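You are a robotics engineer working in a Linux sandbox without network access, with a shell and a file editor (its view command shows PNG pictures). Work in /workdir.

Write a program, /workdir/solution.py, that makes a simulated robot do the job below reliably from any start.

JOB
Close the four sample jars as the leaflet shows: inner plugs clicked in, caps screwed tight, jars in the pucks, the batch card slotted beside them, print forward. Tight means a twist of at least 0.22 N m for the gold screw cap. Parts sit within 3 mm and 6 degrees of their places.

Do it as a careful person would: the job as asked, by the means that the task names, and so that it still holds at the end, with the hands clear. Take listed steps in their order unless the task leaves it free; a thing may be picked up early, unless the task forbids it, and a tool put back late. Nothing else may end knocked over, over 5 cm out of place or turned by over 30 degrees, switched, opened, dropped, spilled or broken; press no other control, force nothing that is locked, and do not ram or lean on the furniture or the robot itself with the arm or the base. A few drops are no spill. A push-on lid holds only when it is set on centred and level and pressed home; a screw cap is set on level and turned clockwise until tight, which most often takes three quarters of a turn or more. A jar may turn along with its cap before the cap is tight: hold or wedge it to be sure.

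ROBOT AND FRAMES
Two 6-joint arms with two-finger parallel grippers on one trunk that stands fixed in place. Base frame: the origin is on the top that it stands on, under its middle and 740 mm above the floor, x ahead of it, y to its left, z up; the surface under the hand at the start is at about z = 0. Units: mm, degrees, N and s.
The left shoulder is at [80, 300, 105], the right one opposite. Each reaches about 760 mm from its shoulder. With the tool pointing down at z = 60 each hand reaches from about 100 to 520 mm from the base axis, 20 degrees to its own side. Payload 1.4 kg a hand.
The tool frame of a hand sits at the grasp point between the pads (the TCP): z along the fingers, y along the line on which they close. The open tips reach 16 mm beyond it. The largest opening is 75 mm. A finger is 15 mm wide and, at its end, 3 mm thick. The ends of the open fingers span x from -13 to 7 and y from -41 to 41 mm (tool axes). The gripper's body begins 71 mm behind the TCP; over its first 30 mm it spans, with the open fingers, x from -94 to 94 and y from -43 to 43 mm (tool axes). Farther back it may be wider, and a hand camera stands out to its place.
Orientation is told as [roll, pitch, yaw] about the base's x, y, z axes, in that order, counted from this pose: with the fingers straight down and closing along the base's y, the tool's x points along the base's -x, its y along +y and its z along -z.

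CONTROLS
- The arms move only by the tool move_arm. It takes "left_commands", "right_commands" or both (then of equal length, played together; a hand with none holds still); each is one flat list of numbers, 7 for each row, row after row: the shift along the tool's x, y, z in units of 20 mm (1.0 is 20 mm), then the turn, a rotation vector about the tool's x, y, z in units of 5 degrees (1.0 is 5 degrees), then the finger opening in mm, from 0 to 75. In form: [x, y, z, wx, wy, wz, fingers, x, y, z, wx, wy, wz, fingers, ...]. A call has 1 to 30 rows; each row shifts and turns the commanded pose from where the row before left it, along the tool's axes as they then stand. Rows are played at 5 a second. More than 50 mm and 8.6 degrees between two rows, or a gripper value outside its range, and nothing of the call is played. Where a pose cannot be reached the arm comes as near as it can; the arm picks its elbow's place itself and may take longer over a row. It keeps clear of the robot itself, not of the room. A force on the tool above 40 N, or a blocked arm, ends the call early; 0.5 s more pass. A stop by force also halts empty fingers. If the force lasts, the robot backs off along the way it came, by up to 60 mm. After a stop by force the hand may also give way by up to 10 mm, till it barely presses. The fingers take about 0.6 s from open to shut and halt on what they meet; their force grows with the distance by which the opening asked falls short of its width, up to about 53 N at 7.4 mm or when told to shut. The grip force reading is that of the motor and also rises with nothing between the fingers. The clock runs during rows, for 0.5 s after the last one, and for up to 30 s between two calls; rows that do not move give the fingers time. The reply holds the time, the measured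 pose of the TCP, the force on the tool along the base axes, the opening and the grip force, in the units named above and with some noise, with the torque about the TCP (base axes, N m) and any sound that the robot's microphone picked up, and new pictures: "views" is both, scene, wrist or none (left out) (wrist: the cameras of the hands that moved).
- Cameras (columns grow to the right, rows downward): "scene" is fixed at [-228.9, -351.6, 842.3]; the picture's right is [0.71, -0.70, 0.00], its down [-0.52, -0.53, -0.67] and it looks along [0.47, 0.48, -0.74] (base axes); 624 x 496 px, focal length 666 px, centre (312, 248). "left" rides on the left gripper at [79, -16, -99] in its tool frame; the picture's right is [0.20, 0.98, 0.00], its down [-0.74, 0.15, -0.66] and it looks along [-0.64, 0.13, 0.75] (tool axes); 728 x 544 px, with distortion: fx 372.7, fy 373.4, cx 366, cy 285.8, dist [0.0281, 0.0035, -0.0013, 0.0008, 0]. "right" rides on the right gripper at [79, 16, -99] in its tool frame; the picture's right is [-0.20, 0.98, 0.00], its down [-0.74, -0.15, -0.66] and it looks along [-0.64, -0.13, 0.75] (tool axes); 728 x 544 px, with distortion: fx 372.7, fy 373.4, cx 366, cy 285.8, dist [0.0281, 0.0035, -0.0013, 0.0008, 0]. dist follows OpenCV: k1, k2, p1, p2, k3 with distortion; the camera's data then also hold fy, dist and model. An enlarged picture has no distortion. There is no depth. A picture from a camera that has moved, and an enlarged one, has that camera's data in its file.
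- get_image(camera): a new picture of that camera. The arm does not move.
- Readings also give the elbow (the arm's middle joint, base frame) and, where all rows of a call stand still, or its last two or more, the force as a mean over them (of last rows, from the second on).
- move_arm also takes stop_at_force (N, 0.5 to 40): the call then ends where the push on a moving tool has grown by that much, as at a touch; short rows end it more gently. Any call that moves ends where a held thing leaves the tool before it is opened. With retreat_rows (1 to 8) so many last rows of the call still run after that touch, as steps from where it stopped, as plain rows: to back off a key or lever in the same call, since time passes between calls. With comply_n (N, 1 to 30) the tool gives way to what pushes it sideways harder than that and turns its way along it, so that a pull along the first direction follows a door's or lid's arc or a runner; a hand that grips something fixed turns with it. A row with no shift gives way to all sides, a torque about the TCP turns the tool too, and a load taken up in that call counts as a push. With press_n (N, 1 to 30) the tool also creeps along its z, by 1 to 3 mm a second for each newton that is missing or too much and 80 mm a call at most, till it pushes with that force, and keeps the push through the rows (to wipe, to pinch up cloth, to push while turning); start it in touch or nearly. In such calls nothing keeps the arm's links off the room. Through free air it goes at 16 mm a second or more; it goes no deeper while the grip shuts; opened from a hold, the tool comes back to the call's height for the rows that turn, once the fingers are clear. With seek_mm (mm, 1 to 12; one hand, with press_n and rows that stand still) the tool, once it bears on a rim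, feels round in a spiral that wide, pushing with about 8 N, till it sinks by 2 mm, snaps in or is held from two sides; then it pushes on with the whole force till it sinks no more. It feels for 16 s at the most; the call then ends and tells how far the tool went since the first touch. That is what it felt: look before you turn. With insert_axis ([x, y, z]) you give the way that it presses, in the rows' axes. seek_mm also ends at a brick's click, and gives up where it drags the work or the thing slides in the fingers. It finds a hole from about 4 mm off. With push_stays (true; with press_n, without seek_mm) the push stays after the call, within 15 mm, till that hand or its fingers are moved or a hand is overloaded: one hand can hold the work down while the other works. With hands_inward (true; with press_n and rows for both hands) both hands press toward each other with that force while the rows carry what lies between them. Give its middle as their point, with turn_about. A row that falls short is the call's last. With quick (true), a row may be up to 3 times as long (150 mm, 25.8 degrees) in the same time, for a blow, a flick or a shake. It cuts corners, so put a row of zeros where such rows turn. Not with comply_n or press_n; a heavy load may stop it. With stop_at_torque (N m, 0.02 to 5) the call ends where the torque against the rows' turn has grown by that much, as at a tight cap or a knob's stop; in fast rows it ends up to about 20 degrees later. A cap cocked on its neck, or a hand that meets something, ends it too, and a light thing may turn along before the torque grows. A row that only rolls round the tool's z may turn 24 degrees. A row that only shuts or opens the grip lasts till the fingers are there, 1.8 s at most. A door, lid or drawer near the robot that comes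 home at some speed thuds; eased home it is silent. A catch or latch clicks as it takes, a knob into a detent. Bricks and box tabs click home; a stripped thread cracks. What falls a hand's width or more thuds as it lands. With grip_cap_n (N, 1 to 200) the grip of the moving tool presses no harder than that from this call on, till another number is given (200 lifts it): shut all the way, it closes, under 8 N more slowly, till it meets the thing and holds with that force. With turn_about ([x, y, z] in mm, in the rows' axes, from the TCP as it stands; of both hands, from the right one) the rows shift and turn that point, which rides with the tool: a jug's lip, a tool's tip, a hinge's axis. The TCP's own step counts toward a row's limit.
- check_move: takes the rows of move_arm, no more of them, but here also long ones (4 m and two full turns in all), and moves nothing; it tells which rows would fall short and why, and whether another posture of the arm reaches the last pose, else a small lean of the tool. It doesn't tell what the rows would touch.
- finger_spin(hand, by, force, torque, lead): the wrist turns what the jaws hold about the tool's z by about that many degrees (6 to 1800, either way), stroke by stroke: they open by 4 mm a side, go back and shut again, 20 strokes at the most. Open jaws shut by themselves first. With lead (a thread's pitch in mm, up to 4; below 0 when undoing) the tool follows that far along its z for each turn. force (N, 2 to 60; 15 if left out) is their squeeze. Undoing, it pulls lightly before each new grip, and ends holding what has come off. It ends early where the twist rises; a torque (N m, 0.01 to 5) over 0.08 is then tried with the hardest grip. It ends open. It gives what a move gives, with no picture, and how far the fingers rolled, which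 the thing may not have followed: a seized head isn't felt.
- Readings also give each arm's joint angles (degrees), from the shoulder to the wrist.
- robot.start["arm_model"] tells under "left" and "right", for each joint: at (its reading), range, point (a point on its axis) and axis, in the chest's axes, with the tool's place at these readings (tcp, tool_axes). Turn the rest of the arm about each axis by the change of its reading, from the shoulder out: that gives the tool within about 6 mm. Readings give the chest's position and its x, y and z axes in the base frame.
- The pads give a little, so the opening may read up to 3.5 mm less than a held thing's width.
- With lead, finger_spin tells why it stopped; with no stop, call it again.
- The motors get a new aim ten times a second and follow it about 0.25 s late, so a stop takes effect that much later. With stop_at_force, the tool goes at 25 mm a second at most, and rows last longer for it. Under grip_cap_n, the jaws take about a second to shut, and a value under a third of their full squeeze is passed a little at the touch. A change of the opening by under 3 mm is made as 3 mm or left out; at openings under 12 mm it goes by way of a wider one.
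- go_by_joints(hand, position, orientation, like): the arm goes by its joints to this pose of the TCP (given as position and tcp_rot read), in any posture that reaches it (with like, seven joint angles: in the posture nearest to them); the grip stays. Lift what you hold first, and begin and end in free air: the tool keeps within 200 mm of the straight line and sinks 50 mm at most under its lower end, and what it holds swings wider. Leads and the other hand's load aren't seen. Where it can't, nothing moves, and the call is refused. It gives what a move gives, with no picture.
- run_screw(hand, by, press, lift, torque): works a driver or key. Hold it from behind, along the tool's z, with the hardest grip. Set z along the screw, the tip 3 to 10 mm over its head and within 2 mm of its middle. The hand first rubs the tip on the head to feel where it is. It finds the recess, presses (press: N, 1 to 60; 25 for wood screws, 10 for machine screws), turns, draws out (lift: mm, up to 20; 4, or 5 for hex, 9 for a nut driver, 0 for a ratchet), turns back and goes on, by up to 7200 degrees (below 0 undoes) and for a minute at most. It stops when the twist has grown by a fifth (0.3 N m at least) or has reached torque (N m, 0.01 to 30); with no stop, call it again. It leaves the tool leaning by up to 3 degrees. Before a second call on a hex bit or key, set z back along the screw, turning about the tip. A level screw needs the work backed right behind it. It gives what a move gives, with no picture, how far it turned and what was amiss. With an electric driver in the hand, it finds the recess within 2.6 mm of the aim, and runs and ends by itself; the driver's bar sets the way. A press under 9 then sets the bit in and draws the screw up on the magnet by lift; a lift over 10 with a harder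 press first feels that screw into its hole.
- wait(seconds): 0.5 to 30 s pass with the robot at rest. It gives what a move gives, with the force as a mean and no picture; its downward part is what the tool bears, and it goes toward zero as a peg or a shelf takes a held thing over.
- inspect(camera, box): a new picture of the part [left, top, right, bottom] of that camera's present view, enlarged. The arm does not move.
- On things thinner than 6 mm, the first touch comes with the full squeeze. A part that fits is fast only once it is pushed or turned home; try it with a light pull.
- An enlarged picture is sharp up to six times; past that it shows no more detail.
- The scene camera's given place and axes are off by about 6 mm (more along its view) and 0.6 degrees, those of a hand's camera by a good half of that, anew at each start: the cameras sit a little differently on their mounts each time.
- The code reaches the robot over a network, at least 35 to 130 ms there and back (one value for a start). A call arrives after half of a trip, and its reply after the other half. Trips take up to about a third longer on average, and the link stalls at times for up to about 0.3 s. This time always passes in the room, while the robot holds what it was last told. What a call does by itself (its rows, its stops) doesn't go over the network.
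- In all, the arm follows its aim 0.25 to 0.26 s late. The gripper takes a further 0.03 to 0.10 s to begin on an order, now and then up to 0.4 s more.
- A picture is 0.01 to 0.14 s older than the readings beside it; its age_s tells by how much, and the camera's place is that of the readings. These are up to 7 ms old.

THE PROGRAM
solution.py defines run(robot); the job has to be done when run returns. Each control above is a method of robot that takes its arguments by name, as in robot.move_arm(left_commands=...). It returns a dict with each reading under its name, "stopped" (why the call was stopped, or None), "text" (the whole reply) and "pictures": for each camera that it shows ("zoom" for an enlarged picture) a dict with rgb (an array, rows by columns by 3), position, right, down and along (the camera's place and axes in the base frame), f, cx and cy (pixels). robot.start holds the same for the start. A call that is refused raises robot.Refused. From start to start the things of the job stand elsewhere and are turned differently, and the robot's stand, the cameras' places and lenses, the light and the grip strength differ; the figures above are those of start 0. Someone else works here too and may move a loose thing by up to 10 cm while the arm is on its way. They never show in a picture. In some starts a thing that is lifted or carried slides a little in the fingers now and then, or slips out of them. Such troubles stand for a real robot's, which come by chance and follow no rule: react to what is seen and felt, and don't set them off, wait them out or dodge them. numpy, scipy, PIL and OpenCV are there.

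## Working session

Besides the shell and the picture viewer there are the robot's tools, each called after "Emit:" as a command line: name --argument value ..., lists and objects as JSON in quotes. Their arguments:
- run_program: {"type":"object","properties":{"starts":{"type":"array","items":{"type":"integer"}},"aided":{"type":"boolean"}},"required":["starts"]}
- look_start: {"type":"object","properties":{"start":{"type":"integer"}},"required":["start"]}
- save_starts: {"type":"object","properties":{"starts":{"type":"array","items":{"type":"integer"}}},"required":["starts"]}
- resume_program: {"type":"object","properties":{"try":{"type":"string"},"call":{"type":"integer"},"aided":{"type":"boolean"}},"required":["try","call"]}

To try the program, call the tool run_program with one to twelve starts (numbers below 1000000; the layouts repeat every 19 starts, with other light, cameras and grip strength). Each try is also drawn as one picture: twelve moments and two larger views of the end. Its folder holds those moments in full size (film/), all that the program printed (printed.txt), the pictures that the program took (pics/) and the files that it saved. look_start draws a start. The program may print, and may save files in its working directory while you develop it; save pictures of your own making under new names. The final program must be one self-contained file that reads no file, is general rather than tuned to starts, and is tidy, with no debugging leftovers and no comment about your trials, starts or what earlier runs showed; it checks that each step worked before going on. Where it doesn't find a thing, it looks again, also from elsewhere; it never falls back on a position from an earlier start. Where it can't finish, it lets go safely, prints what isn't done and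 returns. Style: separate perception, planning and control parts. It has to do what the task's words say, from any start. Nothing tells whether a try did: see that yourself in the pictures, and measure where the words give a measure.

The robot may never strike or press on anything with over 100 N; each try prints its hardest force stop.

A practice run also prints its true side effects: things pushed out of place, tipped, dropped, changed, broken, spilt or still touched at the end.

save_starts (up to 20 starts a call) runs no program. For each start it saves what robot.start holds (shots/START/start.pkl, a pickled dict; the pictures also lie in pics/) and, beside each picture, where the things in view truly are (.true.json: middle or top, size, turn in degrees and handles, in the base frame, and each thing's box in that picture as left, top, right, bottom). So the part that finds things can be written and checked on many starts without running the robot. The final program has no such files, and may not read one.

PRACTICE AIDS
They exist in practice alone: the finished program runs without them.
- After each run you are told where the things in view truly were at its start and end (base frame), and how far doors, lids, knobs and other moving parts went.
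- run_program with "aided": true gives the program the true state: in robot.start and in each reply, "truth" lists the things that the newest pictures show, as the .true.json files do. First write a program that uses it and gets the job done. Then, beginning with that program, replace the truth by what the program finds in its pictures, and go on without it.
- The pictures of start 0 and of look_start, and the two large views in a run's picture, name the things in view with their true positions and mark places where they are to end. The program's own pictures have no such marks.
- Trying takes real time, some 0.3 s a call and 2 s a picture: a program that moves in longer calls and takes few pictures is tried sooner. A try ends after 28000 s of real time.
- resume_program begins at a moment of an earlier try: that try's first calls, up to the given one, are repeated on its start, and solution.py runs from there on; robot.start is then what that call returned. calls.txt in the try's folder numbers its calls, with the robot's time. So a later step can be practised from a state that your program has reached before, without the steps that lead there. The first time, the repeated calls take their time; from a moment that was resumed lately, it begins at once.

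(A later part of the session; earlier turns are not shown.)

View /workdir/v/last063.png

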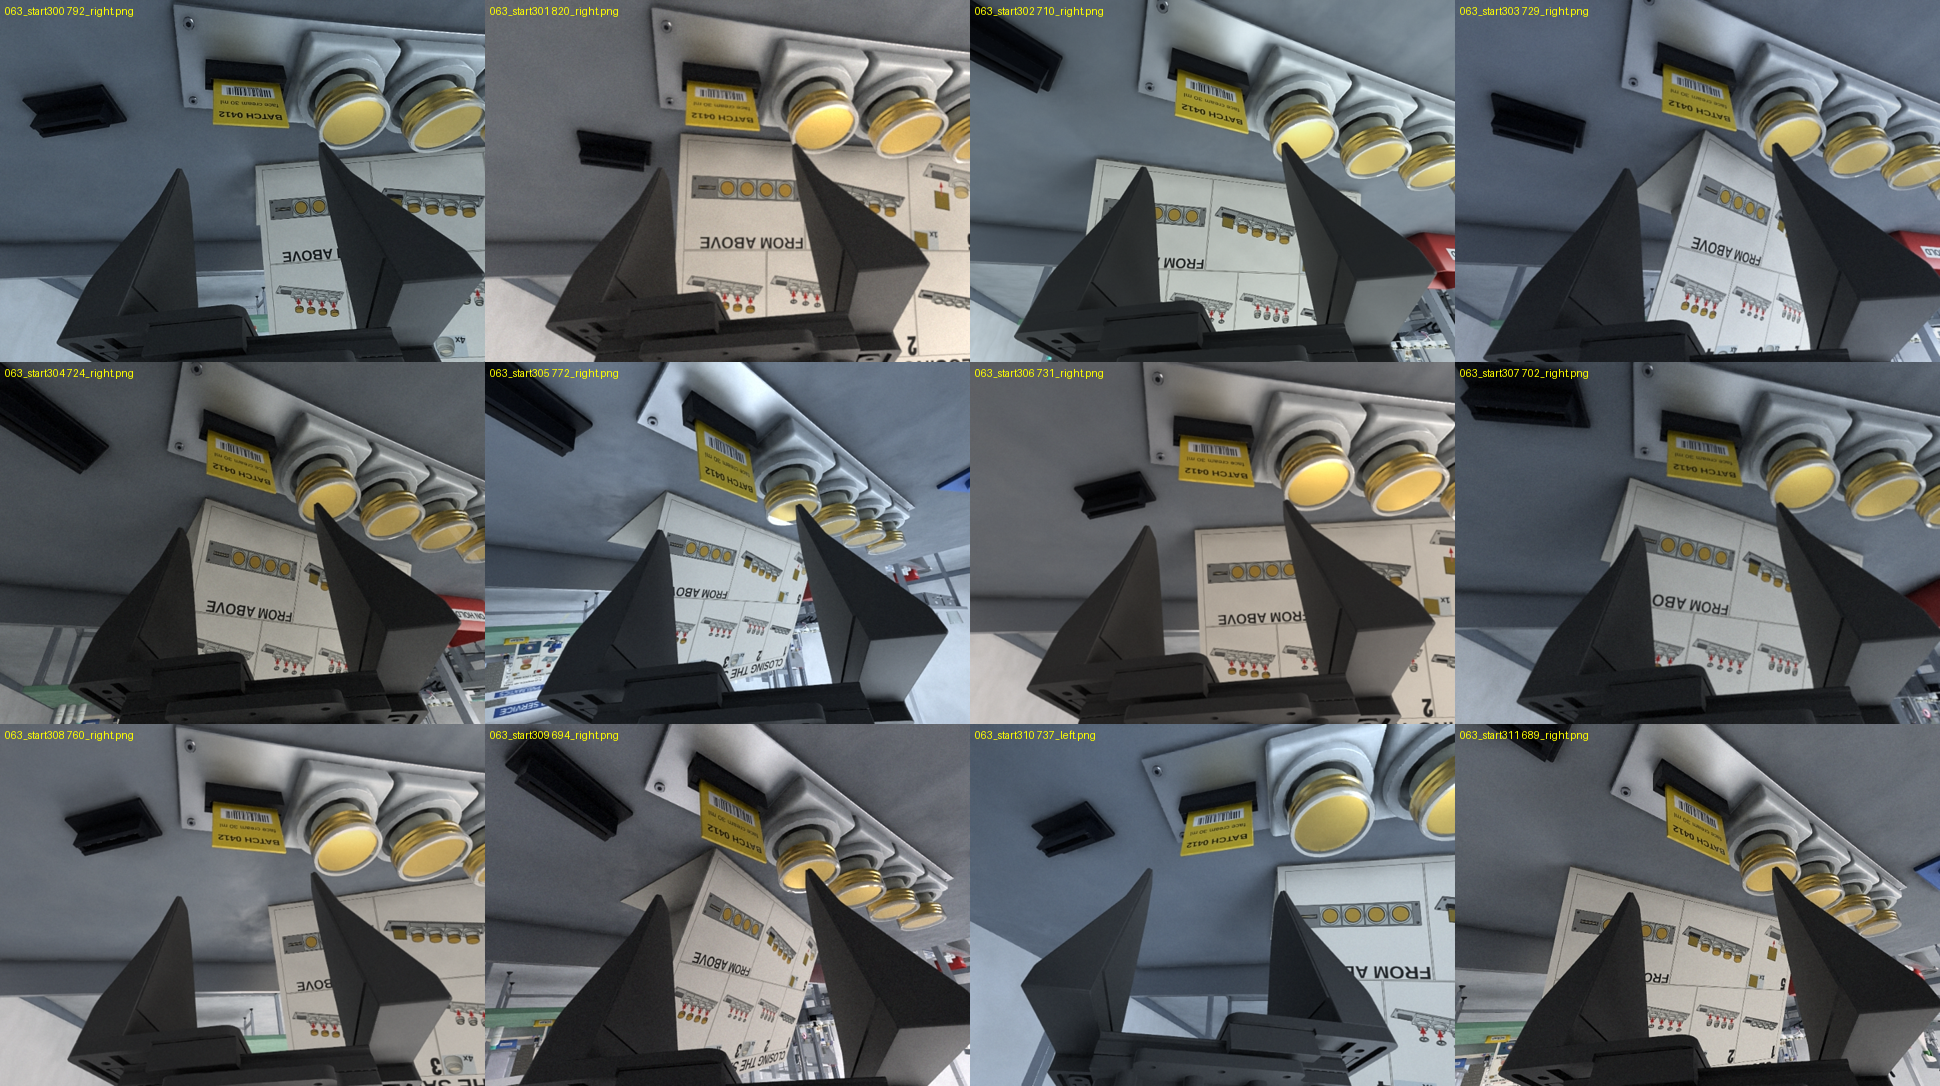

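View /workdir/v/cap063.png

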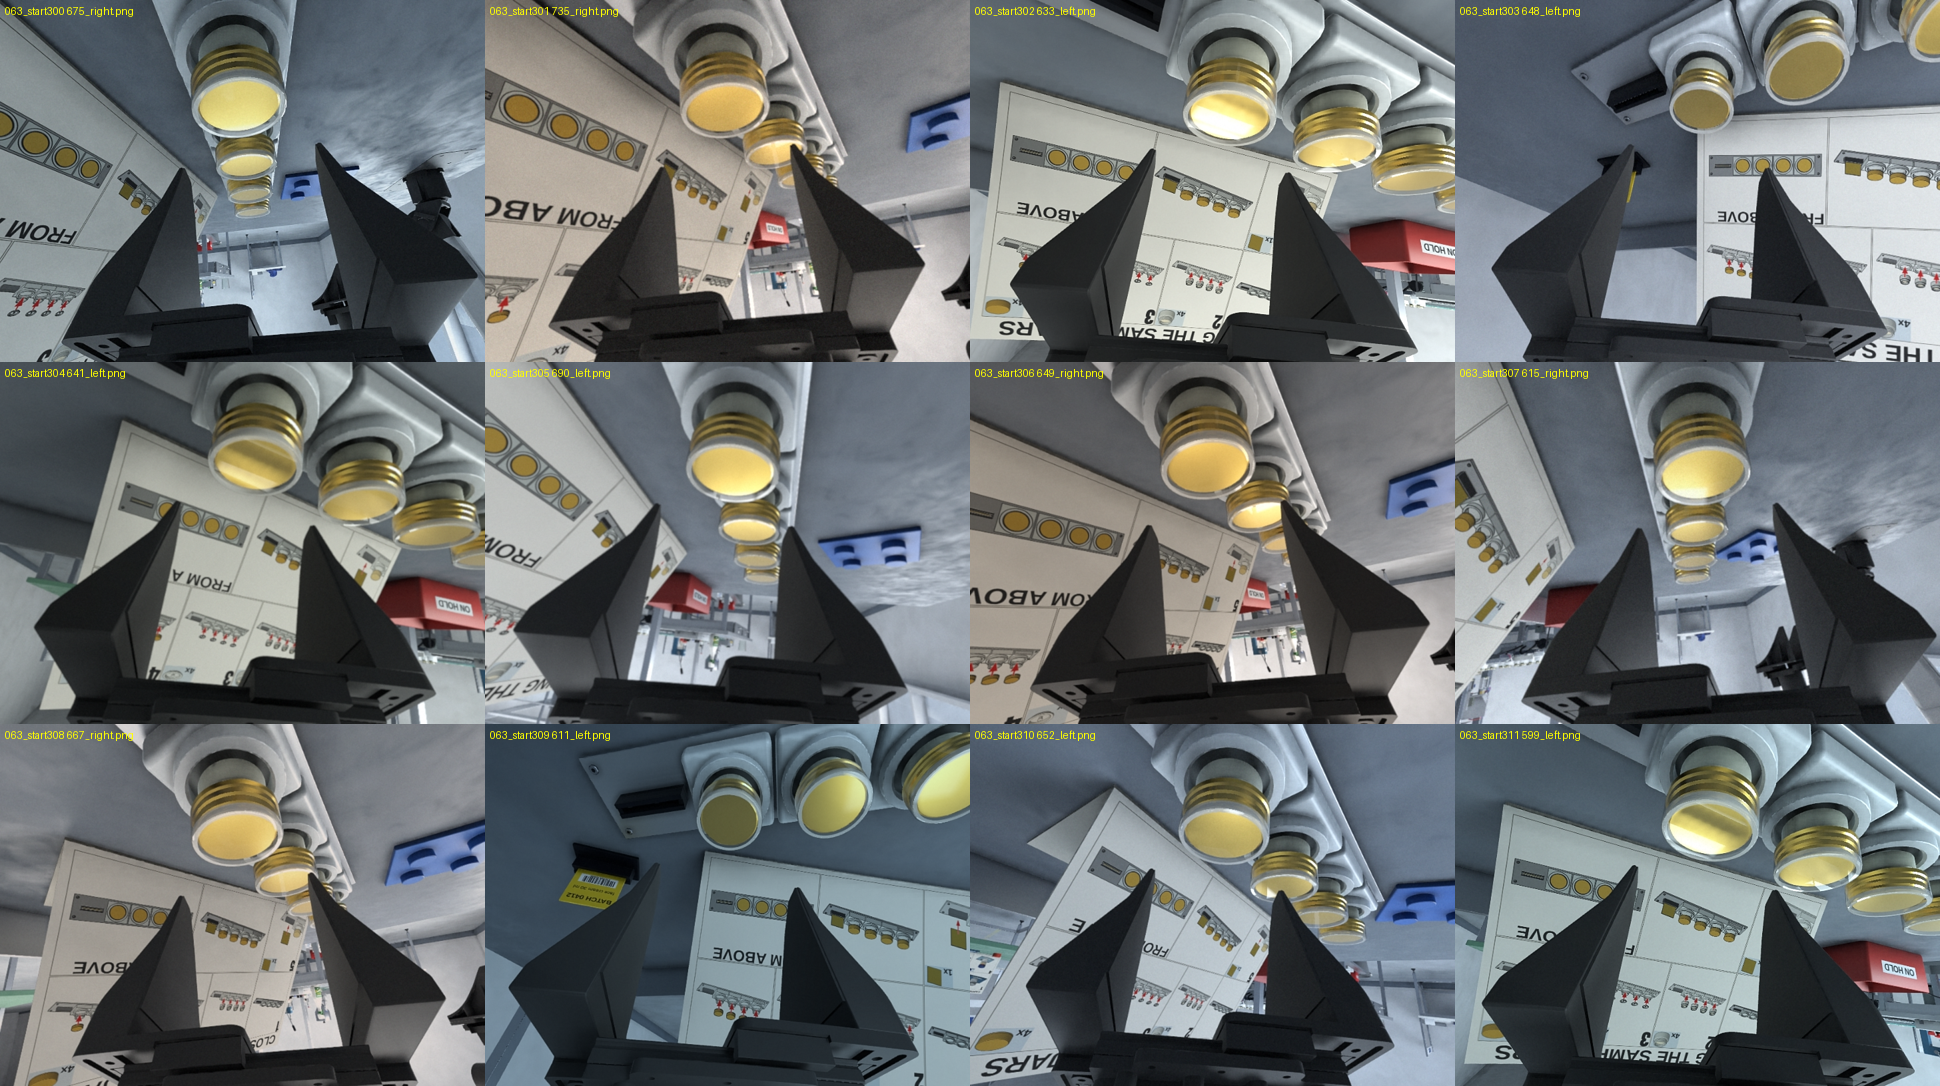

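```bash
cd /workdir && for r in 050 051 052 053 054 055 056 057 058 059 060 061 062 063; do n=$(ls -d runs/${r}_start* 2>/dev/null | wc -l); echo "$r runs=$n lost=$(cat runs/${r}_start*/printed.txt 2>/dev/null | grep -c 'arm lost the')  $(grep -l 'arm lost the' runs/${r}_start*/printed.txt 2>/dev/null | sed 's/.*start//; s/\/.*//' | tr '\n' ' ')"; done; grep -n "lost the" src/*.py
```

```text
050 runs=8 lost=0  
051 runs=4 lost=0  
052 runs=6 lost=0  
053 runs=6 lost=0  
054 runs=12 lost=1  205 
055 runs=12 lost=1  213 
056 runs=1 lost=0  
057 runs=1 lost=0  
058 runs=1 lost=0  
059 runs=1 lost=0  
060 runs=12 lost=2  223 224 
061 runs=12 lost=5  230 231 232 234 
062 runs=6 lost=0  
063 runs=12 lost=5  300 301 305 310 
src/70_arm.py:138:                stopped = f"lost the {self.lost.name}"
```

```bash
cd /workdir && cat src/80_hands.py
```

```text
# =============================================================================
# Control: looking for things, picking them up and setting them down
# =============================================================================

class Hands:
    """The two arms, of which one works while the other is parked."""

    LOOK_HEIGHT = 75.0      # over a grip, for a first look at what is to be gripped

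    def __init__(self, robot):
        self.link = Link(robot)
        self.arms = [Arm(self.link, side) for side in ("left", "right")]
        self.scene = Scene()
        self.tried = []         # transfers that were begun, so that a second try is made differently
        self.vain_searches = []

    def nearest(self, place):
        return min(self.arms, key=lambda arm: gap(place[:3, 3], arm.foot))

    def holding(self, kind):
        return next((arm for arm in self.arms if arm.load and arm.load.kind is kind), None)

    # ---- free moves

    def park(self, arm):
        if not arm.parked:
            arm.move(*route(arm, self.scene, lookout_pose(arm, RESTING)))
            arm.parked = True

    def make_way_for(self, arm):
        for other in self.arms:
            if other is not arm:
                self.park(other)

    def can_go(self, arm, goal, *then):
        """Whether the robot lets the hand travel to a goal, and on through some poses."""
        self.make_way_for(arm)
        return arm.could_follow(route(arm, self.scene, goal) + list(then))

    def travel(self, arm, tool):
        self.make_way_for(arm)
        arm.parked = False
        arm.move(*route(arm, self.scene, tool), rest=1)
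        if distance_and_angle(arm.tool, tool)[0] > 6.0:
            arm.settle(tool, within=3.0, most_strain=20.0)

    def rise(self, arm, height, axis=None):
        """Straight up; where reach needs it the hand leans, about an axis if one is given."""
        heights = np.linspace(0.0, height, 4)[1:]
        arm.move(*(leaned_into_reach(arm, raised(arm.tool, z), axis)[0] for z in heights), stride=16.0, rest=1)

    # ---- looking

    def look(self, arm):
        """A picture by which the arm's calibration has been corrected, where it shows the rack."""
        view = arm.look()
        self.scene.locate(view)
        return view

    def views_of(self, place, standoff, leans=(0.0,)):
        """Pictures of a place from one side after another, taken by the nearer hand."""
        arm = self.nearest(place)
        for lean, further in itertools.product(leans, (0.0, 55.0, -55.0)):
            tool = viewpoint(arm, place[:3, 3], standoff, further, lean)
            if tool is not None and self.can_go(arm, eased(arm, tool)):
                arm.opening = WIDEST
                self.travel(arm, eased(arm, tool))
                yield self.look(arm)

    def calibrate(self):
        """Each hand finds its own fingers and then the rack."""
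        for arm in self.arms:
            fingers_found = arm.find_fingers(View(self.link.robot.start["pictures"][arm.side]))
            for tool in rack_viewpoints(arm, self.scene):
                self.travel(arm, tool)
                fingers_found = fingers_found or arm.find_fingers(arm.look())
                if fingers_found and self.scene.acquire(arm.look()):
                    break
            else:
                raise Trouble(f"the {arm.side} hand's camera did not find the {'rack' if fingers_found else 'fingers'}")

    def views_of_table(self):
        """Pictures of the whole table, from one place after another."""
        for aside, arm, lookout in itertools.product((0.0, 17.0), self.arms, LOOKOUTS):
            tool = lookout_pose(arm, lookout, aside)
            if self.can_go(arm, tool):
                arm.opening = WIDEST
                self.travel(arm, tool)
                yield self.look(arm)

    def survey(self):
        """Look over the table until all parts have been seen."""
        for view in self.views_of_table():
            self.scene.take_in(view)
            if all(self.scene.unaccounted(kind) <= 0 for kind in KINDS):
                return

    def search(self, kind, views):
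        """Go through pictures until no part of a kind is missing; one that lies oddly is looked at closely."""
        for view in views:
            for thing in distinct(self.scene.strangers(view, kind))[:self.scene.unaccounted(kind) + 1]:
                if not thing.stands:
                    thing = self.scene.likeliest(list(self.views_of(thing.pose, 120.0, (6.0, 34.0))), thing)
                if thing is not None:
                    self.scene.add(thing)
                if self.scene.unaccounted(kind) <= 0:
                    return

    def look_for(self, kind, place, *first_views):
        """Search round a place for a part that is missing."""
        if self.scene.unaccounted(kind) > 0:
            self.search(kind, itertools.chain(first_views, self.views_of(place, 170.0, (0.0, 24.0))))

    def find(self, kind):
        """Search the whole table for missing parts, and make sure that a loose one is known."""
        patience = 1 if self.scene.of_kind(kind) else 3
        if self.scene.unaccounted(kind) > 0 and self.vain_searches.count(kind) < patience:
            self.search(kind, self.views_of_table())
            self.vain_searches += [kind] * (self.scene.unaccounted(kind) > 0)
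        if not self.scene.of_kind(kind):
            raise Trouble(f"no loose {kind.name} is to be seen")

    def sight(self, arm, thing, may_be_hidden=False):
        """Measure a thing under the hand; if it has been moved, look for it and raise Trouble."""
        view = self.look(arm)
        if not self.scene.confirm(view, thing, may_be_hidden):
            self.scene.take_away(thing)
            self.look_for(thing.kind, thing.pose, view)
            raise Trouble(f"a {thing.kind.name} was no longer where it had been seen")

    # ---- picking up

    def can_pick(self, transfer):
        """Whether the robot lets the hand get to a grip, and a little past it."""
        arm, stance = transfer.arm, transfer.stance
        over, down = eased(arm, stance.tool(self.LOOK_HEIGHT)), leaned_into_reach(arm, stance.tool())[0]
        return self.can_go(arm, over, down, shifted(down, -3.0 * direction(bearing(down[:3, 3] - arm.foot))))

    def lower_round(self, arm, tools, exactly=False):
        """Lower the open fingers round something, and check that they got down; `exactly` is for a thin rim."""
        arm.move(*tools, stride=8.0)
        if arm.tool[2, 3] < tools[-1][2, 3] + 8.0:
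            arm.settle(tools[-1], shaking=exactly)
        self.check_got_down(arm, tools[-1])
        if exactly and arm.tool[2, 3] > tools[-1][2, 3] + 0.3:
            arm.settle(raised(tools[-1], -0.6), shaking=True)

    @staticmethod
    def check_got_down(arm, tool):
        if arm.tool[2, 3] > tool[2, 3] + 3.5:
            raise Trouble("the fingers met something on their way down")

    def shut_on(self, arm, kind, force, narrower=4.5):
        """Shut the fingers, and check that they stop at the width of a kind of part."""
        arm.set_fingers(0.0, force)
        width = arm.width
        if not max(kind.grip_width / 4, kind.grip_width - narrower) < width < kind.grip_width + 1.5:
            arm.set_fingers(kind.grip_opening)
            raise Trouble(f"the fingers shut to {width:.1f} mm, which is no {kind.name}")

    def take(self, arm, thing, part):
        self.shut_on(arm, thing.kind, thing.kind.grip_force, 4.5 if thing.stands else 13.0)
        arm.load = Load(thing.kind, inverse(arm.tool) @ part, thing.pose)
        self.scene.take_away(thing)

    def pick_round(self, transfer):
        arm, thing, stance = transfer.arm, transfer.thing, transfer.stance
        hover, arm.opening = finger_hover(thing.kind), thing.kind.grip_opening
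        self.travel(arm, eased(arm, stance.tool(self.LOOK_HEIGHT)))
        self.sight(arm, thing)
        stance.part[:3, 3] = thing.position
        arm.move(stance.tool(hover + 10.0), stance.tool(hover), stride=20.0)
        self.sight(arm, thing, may_be_hidden=True)
        stance.part[:3, 3] = thing.position
        arm.settle(stance.tool(hover), within=1.8)
        self.lower_round(arm, [stance.tool()], exactly=thing.kind is PLUG)
        self.take(arm, thing, stance.part)
        arm.move(stance.tool(hover), stride=10.0)

    def pick_fallen(self, transfer):
        arm, thing, stance = transfer.arm, transfer.thing, transfer.stance
        arm.opening = thing.kind.grip_opening
        hover = apply(thing.pose, rim_points(thing.kind))[:, 2].max() - stance.part[2, 3] - thing.kind.tips_at + HOVER
        self.travel(arm, stance.tool(hover + 10.0))
        view, was_at = self.look(arm), thing.middle
        if fit := self.scene.measure_fallen(view, thing):
            thing.pose = view.pose @ fit.in_camera
            stance.part[:3, 3] += thing.middle - was_at
        arm.move(stance.tool(hover), stride=20.0)
        arm.settle(stance.tool(hover))
        try:
            arm.move(stance.tool(-1.0), stride=6.0, rest=1)
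            self.check_got_down(arm, stance.tool(2.0))
            self.take(arm, thing, thing.pose)
        except Trouble:
            self.scene.things.remove(thing)
            arm.lost = thing.kind
            raise
        arm.move(stance.tool(hover), stride=8.0)

    def pick_card(self, transfer):
        arm, card, stance = transfer.arm, transfer.thing, transfer.stance
        arm.opening = CARD.grip_opening
        self.travel(arm, eased(arm, stance.tool(self.LOOK_HEIGHT)))
        self.sight(arm, card)
        stance.part = card.pose
        self.travel(arm, *card_path(arm, stance, [CARD_HOVER]))
        self.sight(arm, card)
        stance.part = card.pose
        arm.settle(*card_path(arm, stance, [CARD_HOVER]), within=1.8)
        self.lower_round(arm, card_path(arm, stance, [40.0, 25.0, 12.0, 0.0]))
        self.take(arm, card, card.pose)
        arm.load.in_tool = between_pads(arm.load.in_tool)
        arm.move(*card_path(arm, stance, [6.0, 12.0, 20.0, 32.0]), stride=5.0)

    # ---- carrying and setting down

    def watch_load(self, arm):
        """Measure how the held part sits in the fingers, and the arm against the rack."""
        load, view = arm.load, arm.look()
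        fit = view.measure_held(load.kind.full_outline, load.in_tool, load.kind.slides_by)
        if fit.good(0.5, 25):
            load.in_tool = view.in_tool(fit)
        self.scene.locate(view, [Thing(load.kind, view.tool @ load.in_tool, 1.0)])

    def hold_over(self, arm, place, height):
        """Bring the held part over a place, looking until the aim holds; returns the stance there."""
        def aim():
            stance = Stance(0.0, place, inverse(arm.load.in_tool))
            return card_path(arm, stance, [height], True)[0] if arm.load.kind is CARD else stance.tool(height)
        self.travel(arm, leaned_into_reach(arm, raised(aim(), 12.0))[0])
        self.watch_load(arm)
        for _ in range(4):
            aimed = arm.calibration.reading_for(aim())
            arm.move(aim(), stride=15.0, rest=1)
            self.watch_load(arm)
            if max(distance_and_angle(aimed, arm.calibration.reading_for(aim()))) < 1.5:
                break
        return Stance(0.0, place, inverse(arm.load.in_tool))

    def lower_into(self, arm, place, over, *way_in):
        """Lower the held part from just over a place; tells whether it got there."""
        kind = arm.load.kind
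        arm.move(over, stride=10.0)
        arm.settle(over)
        arm.move(*way_in, stride=4.0, rest=1)
        if kind is not PLUG and arm.stands_proud_of(place):
            self.wiggle_down(arm, place, way_in[-1])
        return not arm.stands_proud_of(place) and gap(arm.held[:3, 3], place[:3, 3]) < kind.play

    def wiggle_down(self, arm, place, tool):
        """Bear down on what has caught on a rim, and push it a little way to one side after another."""
        across, along = place[:3, 0], place[:3, 1]
        for side, force in itertools.product((-across, across, -along, along), (1.2, 2.2, 3.2)):
            if arm.stands_proud_of(place) and (arm.held[:3, 3] - place[:3, 3]) @ side < 2.5:
                arm.push([raised(tool, arm.tool[2, 3] - tool[2, 3] - 2.0)], force * side - 3.0 * UP, stride=6.0)
        arm.move(tool, stride=4.0, rest=1)

    def set_down_round(self, arm, place):
        """Set the held round part down at a place, still gripping it; returns the stance there."""
        kind, grip = arm.load.kind, inverse(arm.load.in_tool)
        in_rack = self.scene.on_rack(place[:3, 3])
        entry, lowest, stroke = (kind.entry, kind.lowered_to, kind.first_turn) if in_rack else (4.0, -2.0, 0.0)
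        stances = stances_at(arm, self.scene, place, grip, kind.grip_opening, entry + HOVER, stroke, least_margin=1.0)
        stance = next((each for each in stances if self.can_go(arm, each.tool(entry + HOVER), each.tool())), None)
        if stance is None:
            raise Trouble(f"the {arm.side} hand cannot set the {kind.name} down as it holds it")
        for _ in range(3):
            stance = self.hold_over(arm, stance.part, entry + HOVER)
            if self.lower_into(arm, place, stance.tool(entry + 3.5), stance.tool(lowest)):
                return stance
            arm.move(stance.tool(entry + HOVER), stride=10.0)
        raise Trouble(f"the {kind.name} did not go down into its place")

    def insert_card(self, arm, slot):
        for _ in range(3):
            stance = self.hold_over(arm, slot, CARD.entry + HOVER)
            way_in = card_path(arm, stance, [CARD.entry + 3.5, 10.0, 5.0, CARD.lowered_to], True)
            if self.lower_into(arm, slot, *way_in):
                return
            arm.move(raised(arm.tool, CARD.entry + HOVER + slot[2, 3] - arm.held[2, 3]), stride=6.0)
        raise Trouble("the card did not go into the slot")

    def let_go(self, arm):
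        """Ease the grip, open the fingers and lift them clear of what they held."""
        kind, arm.load = arm.load.kind, None
        arm.set_fingers(0.0, 2.0)
        arm.set_fingers(arm.width + 3.5)
        arm.set_fingers(16.0 if kind is CARD else kind.grip_opening, kind.grip_force)
        self.rise(arm, max(45.0, finger_hover(kind) + 10.0), np.cross(arm.tool[:3, 1], UP) if kind is CARD else None)

    def put_on_table(self, arm, spot):
        stance = self.set_down_round(arm, spot)
        self.scene.things.append(Thing(arm.load.kind, stance.part, 0.5))
        self.let_go(arm)

    def put_card_back(self, arm):
        stand = arm.load.origin
        self.insert_card(arm, stand)
        self.scene.things.append(Thing(CARD, stand, 0.5))
        self.let_go(arm)

    def put_aside(self, arm):
        """Free a hand: its part goes onto the bare table, turned toward upright as far as the grip allows."""
        kind = arm.load.kind
        for stance in stances_for_putting_down(arm, self.scene):
            over, low = leaned_into_reach(arm, stance.tool(45.0))[0], stance.tool(2 * HOVER)
            if self.can_go(arm, over, stance.tool()):
                self.travel(arm, over)
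                with contextlib.suppress(Trouble):
                    arm.move(low, stride=10.0, rest=1)
                    if arm.tool[2, 3] < low[2, 3] + 6.0:
                        arm.settle(low, within=1.8)
                        arm.move(stance.tool(-1.0), stride=4.0, rest=1)
                if arm.load:
                    self.let_go(arm)
                    self.look_for(kind, stance.part)
                return
        raise Trouble(f"there is no room to put the {kind.name} down")

    def fetch(self, kind, place):
        """Pick up a thing of a kind with a hand that can take it to a place; returns that arm."""
        for _ in range(6):
            if self.holding(kind):
                return self.holding(kind)
            self.find(kind)
            transfers = (card_transfers if kind is CARD else round_transfers)(self.arms, self.scene, kind, place)
            untried = (each for each in transfers if not any(map(each.is_like, self.tried)))
            transfer = next(filter(self.can_pick, untried), None)
            if transfer is None:
                self.scene.things, self.tried = [thing for thing in self.scene.things if thing.kind is not kind], []
                raise Trouble(f"no hand gets at a {kind.name}")
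            self.tried.append(transfer)
            if transfer.place is None:
                self.pick_fallen(transfer)
                self.put_aside(transfer.arm)
            else:
                (self.pick_card if kind is CARD else self.pick_round)(transfer)
                if transfer.place is not place:
                    self.put_on_table(transfer.arm, transfer.place)
        raise Trouble(f"no hand gets a {kind.name} to its place")

    # ---- after trouble

    def recover(self):
        """Put down what a hand still holds, lift the hands clear, and look for what they have lost."""
        for arm in self.arms:
            if arm.load and arm.load.kind is not CARD:
                self.put_aside(arm)
            elif not arm.load and not arm.parked:
                arm.set_fingers(max(arm.opening, min(WIDEST, arm.width + 12.0)))
                self.rise(arm, max(10.0, TRAVEL_HEIGHT - arm.tool[2, 3]))
            if arm.lost:
                kind, arm.lost = arm.lost, None
                self.look_for(kind, levelled(arm.tool, 0.0))
```

```bash
cd /workdir && cat src/70_arm.py
```

```text
# =============================================================================
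# Control: one arm
# =============================================================================

class Trouble(Exception):
    """A step did not work out; the message says what was seen or felt."""


class Link:
    """The robot's controls, and the newest readings that came back from them."""

    def __init__(self, robot):
        self.robot, self.latest = robot, robot.start
        self.sounds = []

    def call(self, control, **arguments):
        try:
            reply = getattr(self.robot, control)(**arguments)
        except self.robot.Refused as refusal:
            raise Trouble(f"{control} was refused: {refusal}") from refusal
        if "left_position" in reply:
            self.latest = reply
        self.sounds += [line for line in reply["text"].splitlines() if line.startswith("heard")]
        return reply

    def heard(self, *sounds):
        """Whether one of these sounds was heard since this was last asked."""
        lines, self.sounds = self.sounds, []
        return any(sound in line for sound in sounds for line in lines)


def rows_through(start, waypoints, opening, stride, swing):
    """Rows of move_arm that lead from one pose through others, in straight lines."""
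    rows = []
    for target in waypoints:
        twist = twist_between(start, target)
        count = max(1, math.ceil(np.linalg.norm(twist[:3]) / stride), math.ceil(np.linalg.norm(twist[3:]) / swing))
        for k in range(count):
            shift = turn(twist[3:] * k / count).T @ twist[:3] / count
            rows.append([*(shift / 20.0), *(twist[3:] / count / 5.0), opening])
        start = target
    return rows


@dataclass
class Load:
    """What a hand holds, its pose in the tool's frame, and where it was taken from."""
    kind: Kind
    in_tool: np.ndarray
    origin: np.ndarray


class Arm:
    """Moves one hand to true poses, and takes its camera's pictures."""

    MOST_ROWS = 30
    STIFFNESS = np.array([80.0, 80.0, 80.0, 10.0, 10.0, 10.0])      # N m per radian

    def __init__(self, link, side):
        self.link, self.side = link, side
        self.kinematics = Kinematics(link.latest, side)
        self.calibration = Calibration(self.kinematics)
        self.foot = self.kinematics.base
        self.aim = self.reading
        self.opening = WIDEST
        self.load = None
        self.lost = None        # the kind of part that has just slipped out
        self.parked = False
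        self.tool_in_camera = inverse(View(link.latest["pictures"][side]).told_pose) @ self.reading

    # ---- readings

    def value(self, name):
        return self.link.latest[f"{self.side}_{name}"]

    @property
    def reading(self):
        angles = Rotation.from_euler("xyz", self.value("tcp_rot"), degrees=True)
        return pose(self.value("position"), angles.as_matrix() @ FINGERS_DOWN)

    @property
    def tool(self):
        return self.calibration.true_pose(self.reading)

    @property
    def width(self):
        return self.value("width")

    @property
    def held(self):
        """The pose of the part in the fingers."""
        return self.tool @ self.load.in_tool

    def stands_proud_of(self, place):
        """Whether the part in the fingers is not yet down at a place."""
        return self.held[2, 3] > place[2, 3] + self.load.kind.proud

    def twist_about(self, point):
        """The torque that resists a clockwise turn about the upright through a point (N m)."""
        lever = (self.tool[:3, 3] - point) / 1000.0
        return (self.value("ft_torque") + np.cross(lever, self.value("force")))[2]

    # ---- what the arm can do

    def margin(self, tool):
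        """Degrees that the joints keep from their limits with the hand at a true pose."""
        return self.calibration.posture_for(tool)[1]

    def could_follow(self, tools):
        """Ask the robot whether the hand can pass through these poses without meeting the robot itself."""
        tools = tools[::-math.ceil(len(tools) / 20)][:0:-1] + tools[-3:]
        rows = rows_through(self.aim, [self.calibration.reading_for(tool) for tool in tools], self.opening, 1e3, 180.0)
        return "fall short" not in self._send("check_move", rows)["text"]

    def loaded(self, reading, force, torque=(0, 0, 0)):
        """The command under which the soft joints, held at a reading, exert a force and torque."""
        angles = self.kinematics.solve(reading)[0]
        tool, points, axes = self.kinematics.chain(angles)
        moments = ((np.cross(tool[:3, 3] - points, force) / 1000.0 + torque) * axes).sum(1)
        return self.kinematics.chain(angles + np.degrees(moments / self.STIFFNESS))[0]

    # ---- moves

    def _send(self, control, rows, **options):
        return self.link.call(control, **{f"{self.side}_commands": [float(n) for row in rows for n in row]}, **options)

    def _play(self, waypoints, stride=40.0, rest=0, **options):
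        """Command the readings to pass through these poses; raises Trouble if they do not get through."""
        rows = rows_through(self.aim, waypoints, self.opening, stride, 8.0) + [[0] * 6 + [self.opening]] * rest
        for first in range(0, len(rows), self.MOST_ROWS):
            reply = self._send("move_arm", rows[first:first + self.MOST_ROWS], **options)
            self.calibration.moved_to(self.reading)
            stopped = reply["stopped"] or ("could not reach a pose" if "as far as the arm can" in reply["text"] else "")
            if self.load and ("left the tool" in stopped or self.width < self.load.kind.grip_width / 4):
                self.lost, self.load = self.load.kind, None
                stopped = f"lost the {self.lost.name}"
            if stopped:
                self.aim = self.reading
                raise Trouble(f"the {self.side} arm {stopped}")
        self.aim = waypoints[-1] if waypoints else self.aim

    def move(self, *tools, **options):
        """Straight lines through true poses."""
        self._play([self.calibration.reading_for(tool) for tool in tools], **options)

    def push(self, tools, force, **options):
        """Pass through true poses while exerting a force."""
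        self._play([self.loaded(self.calibration.reading_for(tool), force) for tool in tools], **options)

    def settle(self, tool, within=0.9, shaking=False, most_strain=14.0):
        """In free air, nudge the aim until friction leaves the hand at a true pose, and go on from there.

        The aim may get `most_strain` mm farther ahead of the hand than it was.
        A move of the fingers shakes the joints loose; with `shaking`, that is allowed for.
        """
        target, first_lead = self.calibration.reading_for(tool), self.aim[:3, 3] - self.reading[:3, 3]
        first_aim, first_reading = self.aim, self.reading
        for change in (-4.0, 4.0) * 3:
            if shaking:
                self.set_fingers(self.opening + change)
            if max(distance_and_angle(self.reading, target)) < within:
                break
            miss = twist_between(self.reading, target)
            nudged = self.aim @ twist_pose(0.55 * miss / max(1.0, np.linalg.norm(miss[:3]) / 20.0))
            if np.linalg.norm(nudged[:3, 3] - self.reading[:3, 3] - first_lead) > most_strain:
                self._play([shifted(first_aim, self.reading[:3, 3] - first_reading[:3, 3])])
                self.aim = self.reading
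                raise Trouble(f"something is in the way of the {self.side} hand")
            self._play([nudged])
        self.aim = target

    def set_fingers(self, opening, force=None):
        self.opening = opening
        self._play([], rest=2, **({"grip_cap_n": force} if force else {}))

    # ---- the hand's camera

    def look(self):
        picture = self.link.call("get_image", camera=self.side)["pictures"][self.side]
        return HandView(picture, self.calibration, self.reading, self.tool_in_camera, self.width)

    def find_fingers(self, view):
        """Learn from a picture of the open fingers how the camera sits on the hand."""
        outline = fingers_outline(self.width)
        fitter = EdgeFitter(view, lambda eye: outline)
        firsts = [fitter.search(self.tool_in_camera, (span, span, span), span / 10) for span in (5.0, 10.0, 20.0)]
        fits = [fitter.refine(self.tool_in_camera, spread(5, 5, 5, 0.3, 0.3, 0.3), first) for first in firsts]
        fit = max(fits, key=lambda each: each.count)
        if fit.good(0.6, 60):
            self.tool_in_camera = fit.in_camera
        return fit.good(0.6, 60)
```

```bash
cd /workdir && grep -n "grip_force\|^JAR\|^PLUG\|^CAP\|^CARD" src/30_parts.py; sed -n '/^class Kind/,/^KINDS/p' src/30_parts.py | head -120; for s in 060_start223 060_start224 061_start230 061_start231 061_start232 061_start234; do echo "== $s"; grep -n -B6 "arm lost the" runs/$s/printed.txt | cut -c1-220; done
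```

```text
6:JAR_RADIUS, JAR_HEIGHT = 27.0, 41.0
7:PLUG_RADIUS, PLUG_HEIGHT = 22.3, 7.0
8:CAP_RADIUS, CAP_HEIGHT = 28.0, 21.0
10:CARD_WIDTH, CARD_HEIGHT, CARD_THICKNESS, CARD_FOOT = 60.0, 70.0, 2.0, 12.0
219:    grip_force: float
235:JAR = Kind("jar", 4, JAR_RADIUS, JAR_HEIGHT, stands_at=0.0,
237:           grip_width=54.0, grip_opening=75.0, grip_force=30.0, tips_at=16.0,
241:PLUG = Kind("plug", 4, PLUG_RADIUS, PLUG_HEIGHT, stands_at=PEDESTAL_HEIGHT,
243:            grip_width=44.6, grip_opening=60.0, grip_force=15.0, tips_at=2.9,
248:CAP = Kind("cap", 4, CAP_RADIUS, CAP_HEIGHT, stands_at=0.0,
250:           grip_width=56.0, grip_opening=72.0, grip_force=40.0, tips_at=5.0,
255:CARD = Kind("card", 1, 31.0, CARD_HEIGHT, stands_at=CARD_FOOT,
257:            grip_width=2.0, grip_opening=44.0, grip_force=25.0, tips_at=27.0,
class Kind:
    """What is known of a kind of part. Heights over the table are those of its underside."""
    name: str
    count: int
    radius: float
    height: float
    stands_at: float        # where it is laid out
    seat: float             # where it ends up in the rack
    entry: float            # how far over its seat it may first touch
    lowered_to: float       # the height over its seat that the hand aims at to set it down
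    proud: float            # how far over its seat it may be then
    play: float             # and how far aside
    seen_within: tuple      # how far aside, how high and how tilted it may seem when seated
    grip_width: float
    grip_opening: float
    grip_force: float
    tips_at: float          # height of the fingertips over its underside
    outline: object         # as it stands
    full_outline: object    # as it is held or has fallen
    least_support: float
    slides_by: tuple = (2, 2, 3, 4, 4, 0.01)    # in the fingers, as deviations of a twist
    looks_right: object = None
    rings: tuple = ()       # (radius, step) of the edges in its top face
    ring_height: float = 0.0
    faces: tuple = ()       # (radius, height, +1 if it shows from above and -1 if from below) of its clearest circles
    girth_at: float = 0.0   # the height at which it is widest
    falls_upright: float = 0.0  # the tilt from which it still comes to stand
    may_drop: float = 4.0
    first_turn: float = 0.0     # by which the hand that sets it in the rack turns it


JAR = Kind("jar", 4, JAR_RADIUS, JAR_HEIGHT, stands_at=0.0,
           seat=PUCK_FLOOR, entry=12.0, lowered_to=-3.5, proud=5.0, play=3.5, seen_within=(4.0, 6.0, 6.0),
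           grip_width=54.0, grip_opening=75.0, grip_force=30.0, tips_at=16.0,
           outline=jar_outline, full_outline=jar_outline, least_support=0.65, looks_right=looks_like_jar,
           rings=((19.3, -1),), ring_height=31.2,
           faces=((19.0, 31.2, 1), (20.1, 6.7, -1), (22.3, 9.4, -1)), girth_at=14.0, falls_upright=25.0)
PLUG = Kind("plug", 4, PLUG_RADIUS, PLUG_HEIGHT, stands_at=PEDESTAL_HEIGHT,
            seat=66.5, entry=4.5, lowered_to=1.0, proud=6.0, play=2.2, seen_within=(2.5, 2.8, 3.0),
            grip_width=44.6, grip_opening=60.0, grip_force=15.0, tips_at=2.9,
            outline=plug_outline, full_outline=plug_outline, least_support=0.8, looks_right=looks_like_plug,
            rings=((22.5, -1), (17.0, 0.6)), ring_height=PLUG_HEIGHT,
            faces=((22.3, 6.5, 1), (17.4, 7.0, 1), (22.3, 6.5, -1), (17.7, 0.0, -1)), girth_at=5.7,
            falls_upright=79.0, may_drop=45.0)
CAP = Kind("cap", 4, CAP_RADIUS, CAP_HEIGHT, stands_at=0.0,
           seat=57.5, entry=16.5, lowered_to=-1.5, proud=5.5, play=4.0, seen_within=(3.5, 6.0, 4.0),
           grip_width=56.0, grip_opening=72.0, grip_force=40.0, tips_at=5.0,
           outline=cap_outline, full_outline=full_cap_outline, least_support=0.6, looks_right=looks_like_cap,
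           rings=((28.0, -1), (24.0, 0.5)), ring_height=CAP_HEIGHT, first_turn=60.0,
           faces=((24.3, 21.0, 1), (27.5, 20.0, 1), (23.7, 0.0, -1), (27.4, 0.0, -1)), girth_at=10.5,
           falls_upright=35.0)
CARD = Kind("card", 1, 31.0, CARD_HEIGHT, stands_at=CARD_FOOT,
            seat=12.0, entry=15.5, lowered_to=-2.0, proud=4.0, play=3.5, seen_within=(3.0, 3.0, 6.0),
            grip_width=2.0, grip_opening=44.0, grip_force=25.0, tips_at=27.0,
            outline=card_outline, full_outline=full_card_outline, least_support=0.8,
            slides_by=(0.4, 2.5, 2.5, 4, 0.4, 0.4))
KINDS = (JAR, PLUG, CAP, CARD)
== 060_start223
1-the jar of puck 2: a jar was no longer where it had been seen
2:the plug of puck 4: the left arm lost the plug
== 060_start224
1:the jar of puck 2: the left arm lost the jar
== 061_start230
1-the jar of puck 1: a jar was no longer where it had been seen
2:the plug of puck 3: the left arm lost the plug
== 061_start231
1-the jar of puck 3: a jar was no longer where it had been seen
2:the plug of puck 4: the left arm lost the plug
== 061_start232
1:the jar of puck 2: the left arm lost the jar
2:the plug of puck 4: the left arm lost the plug
== 061_start234
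1:the jar of puck 4: the left arm lost the jar
```

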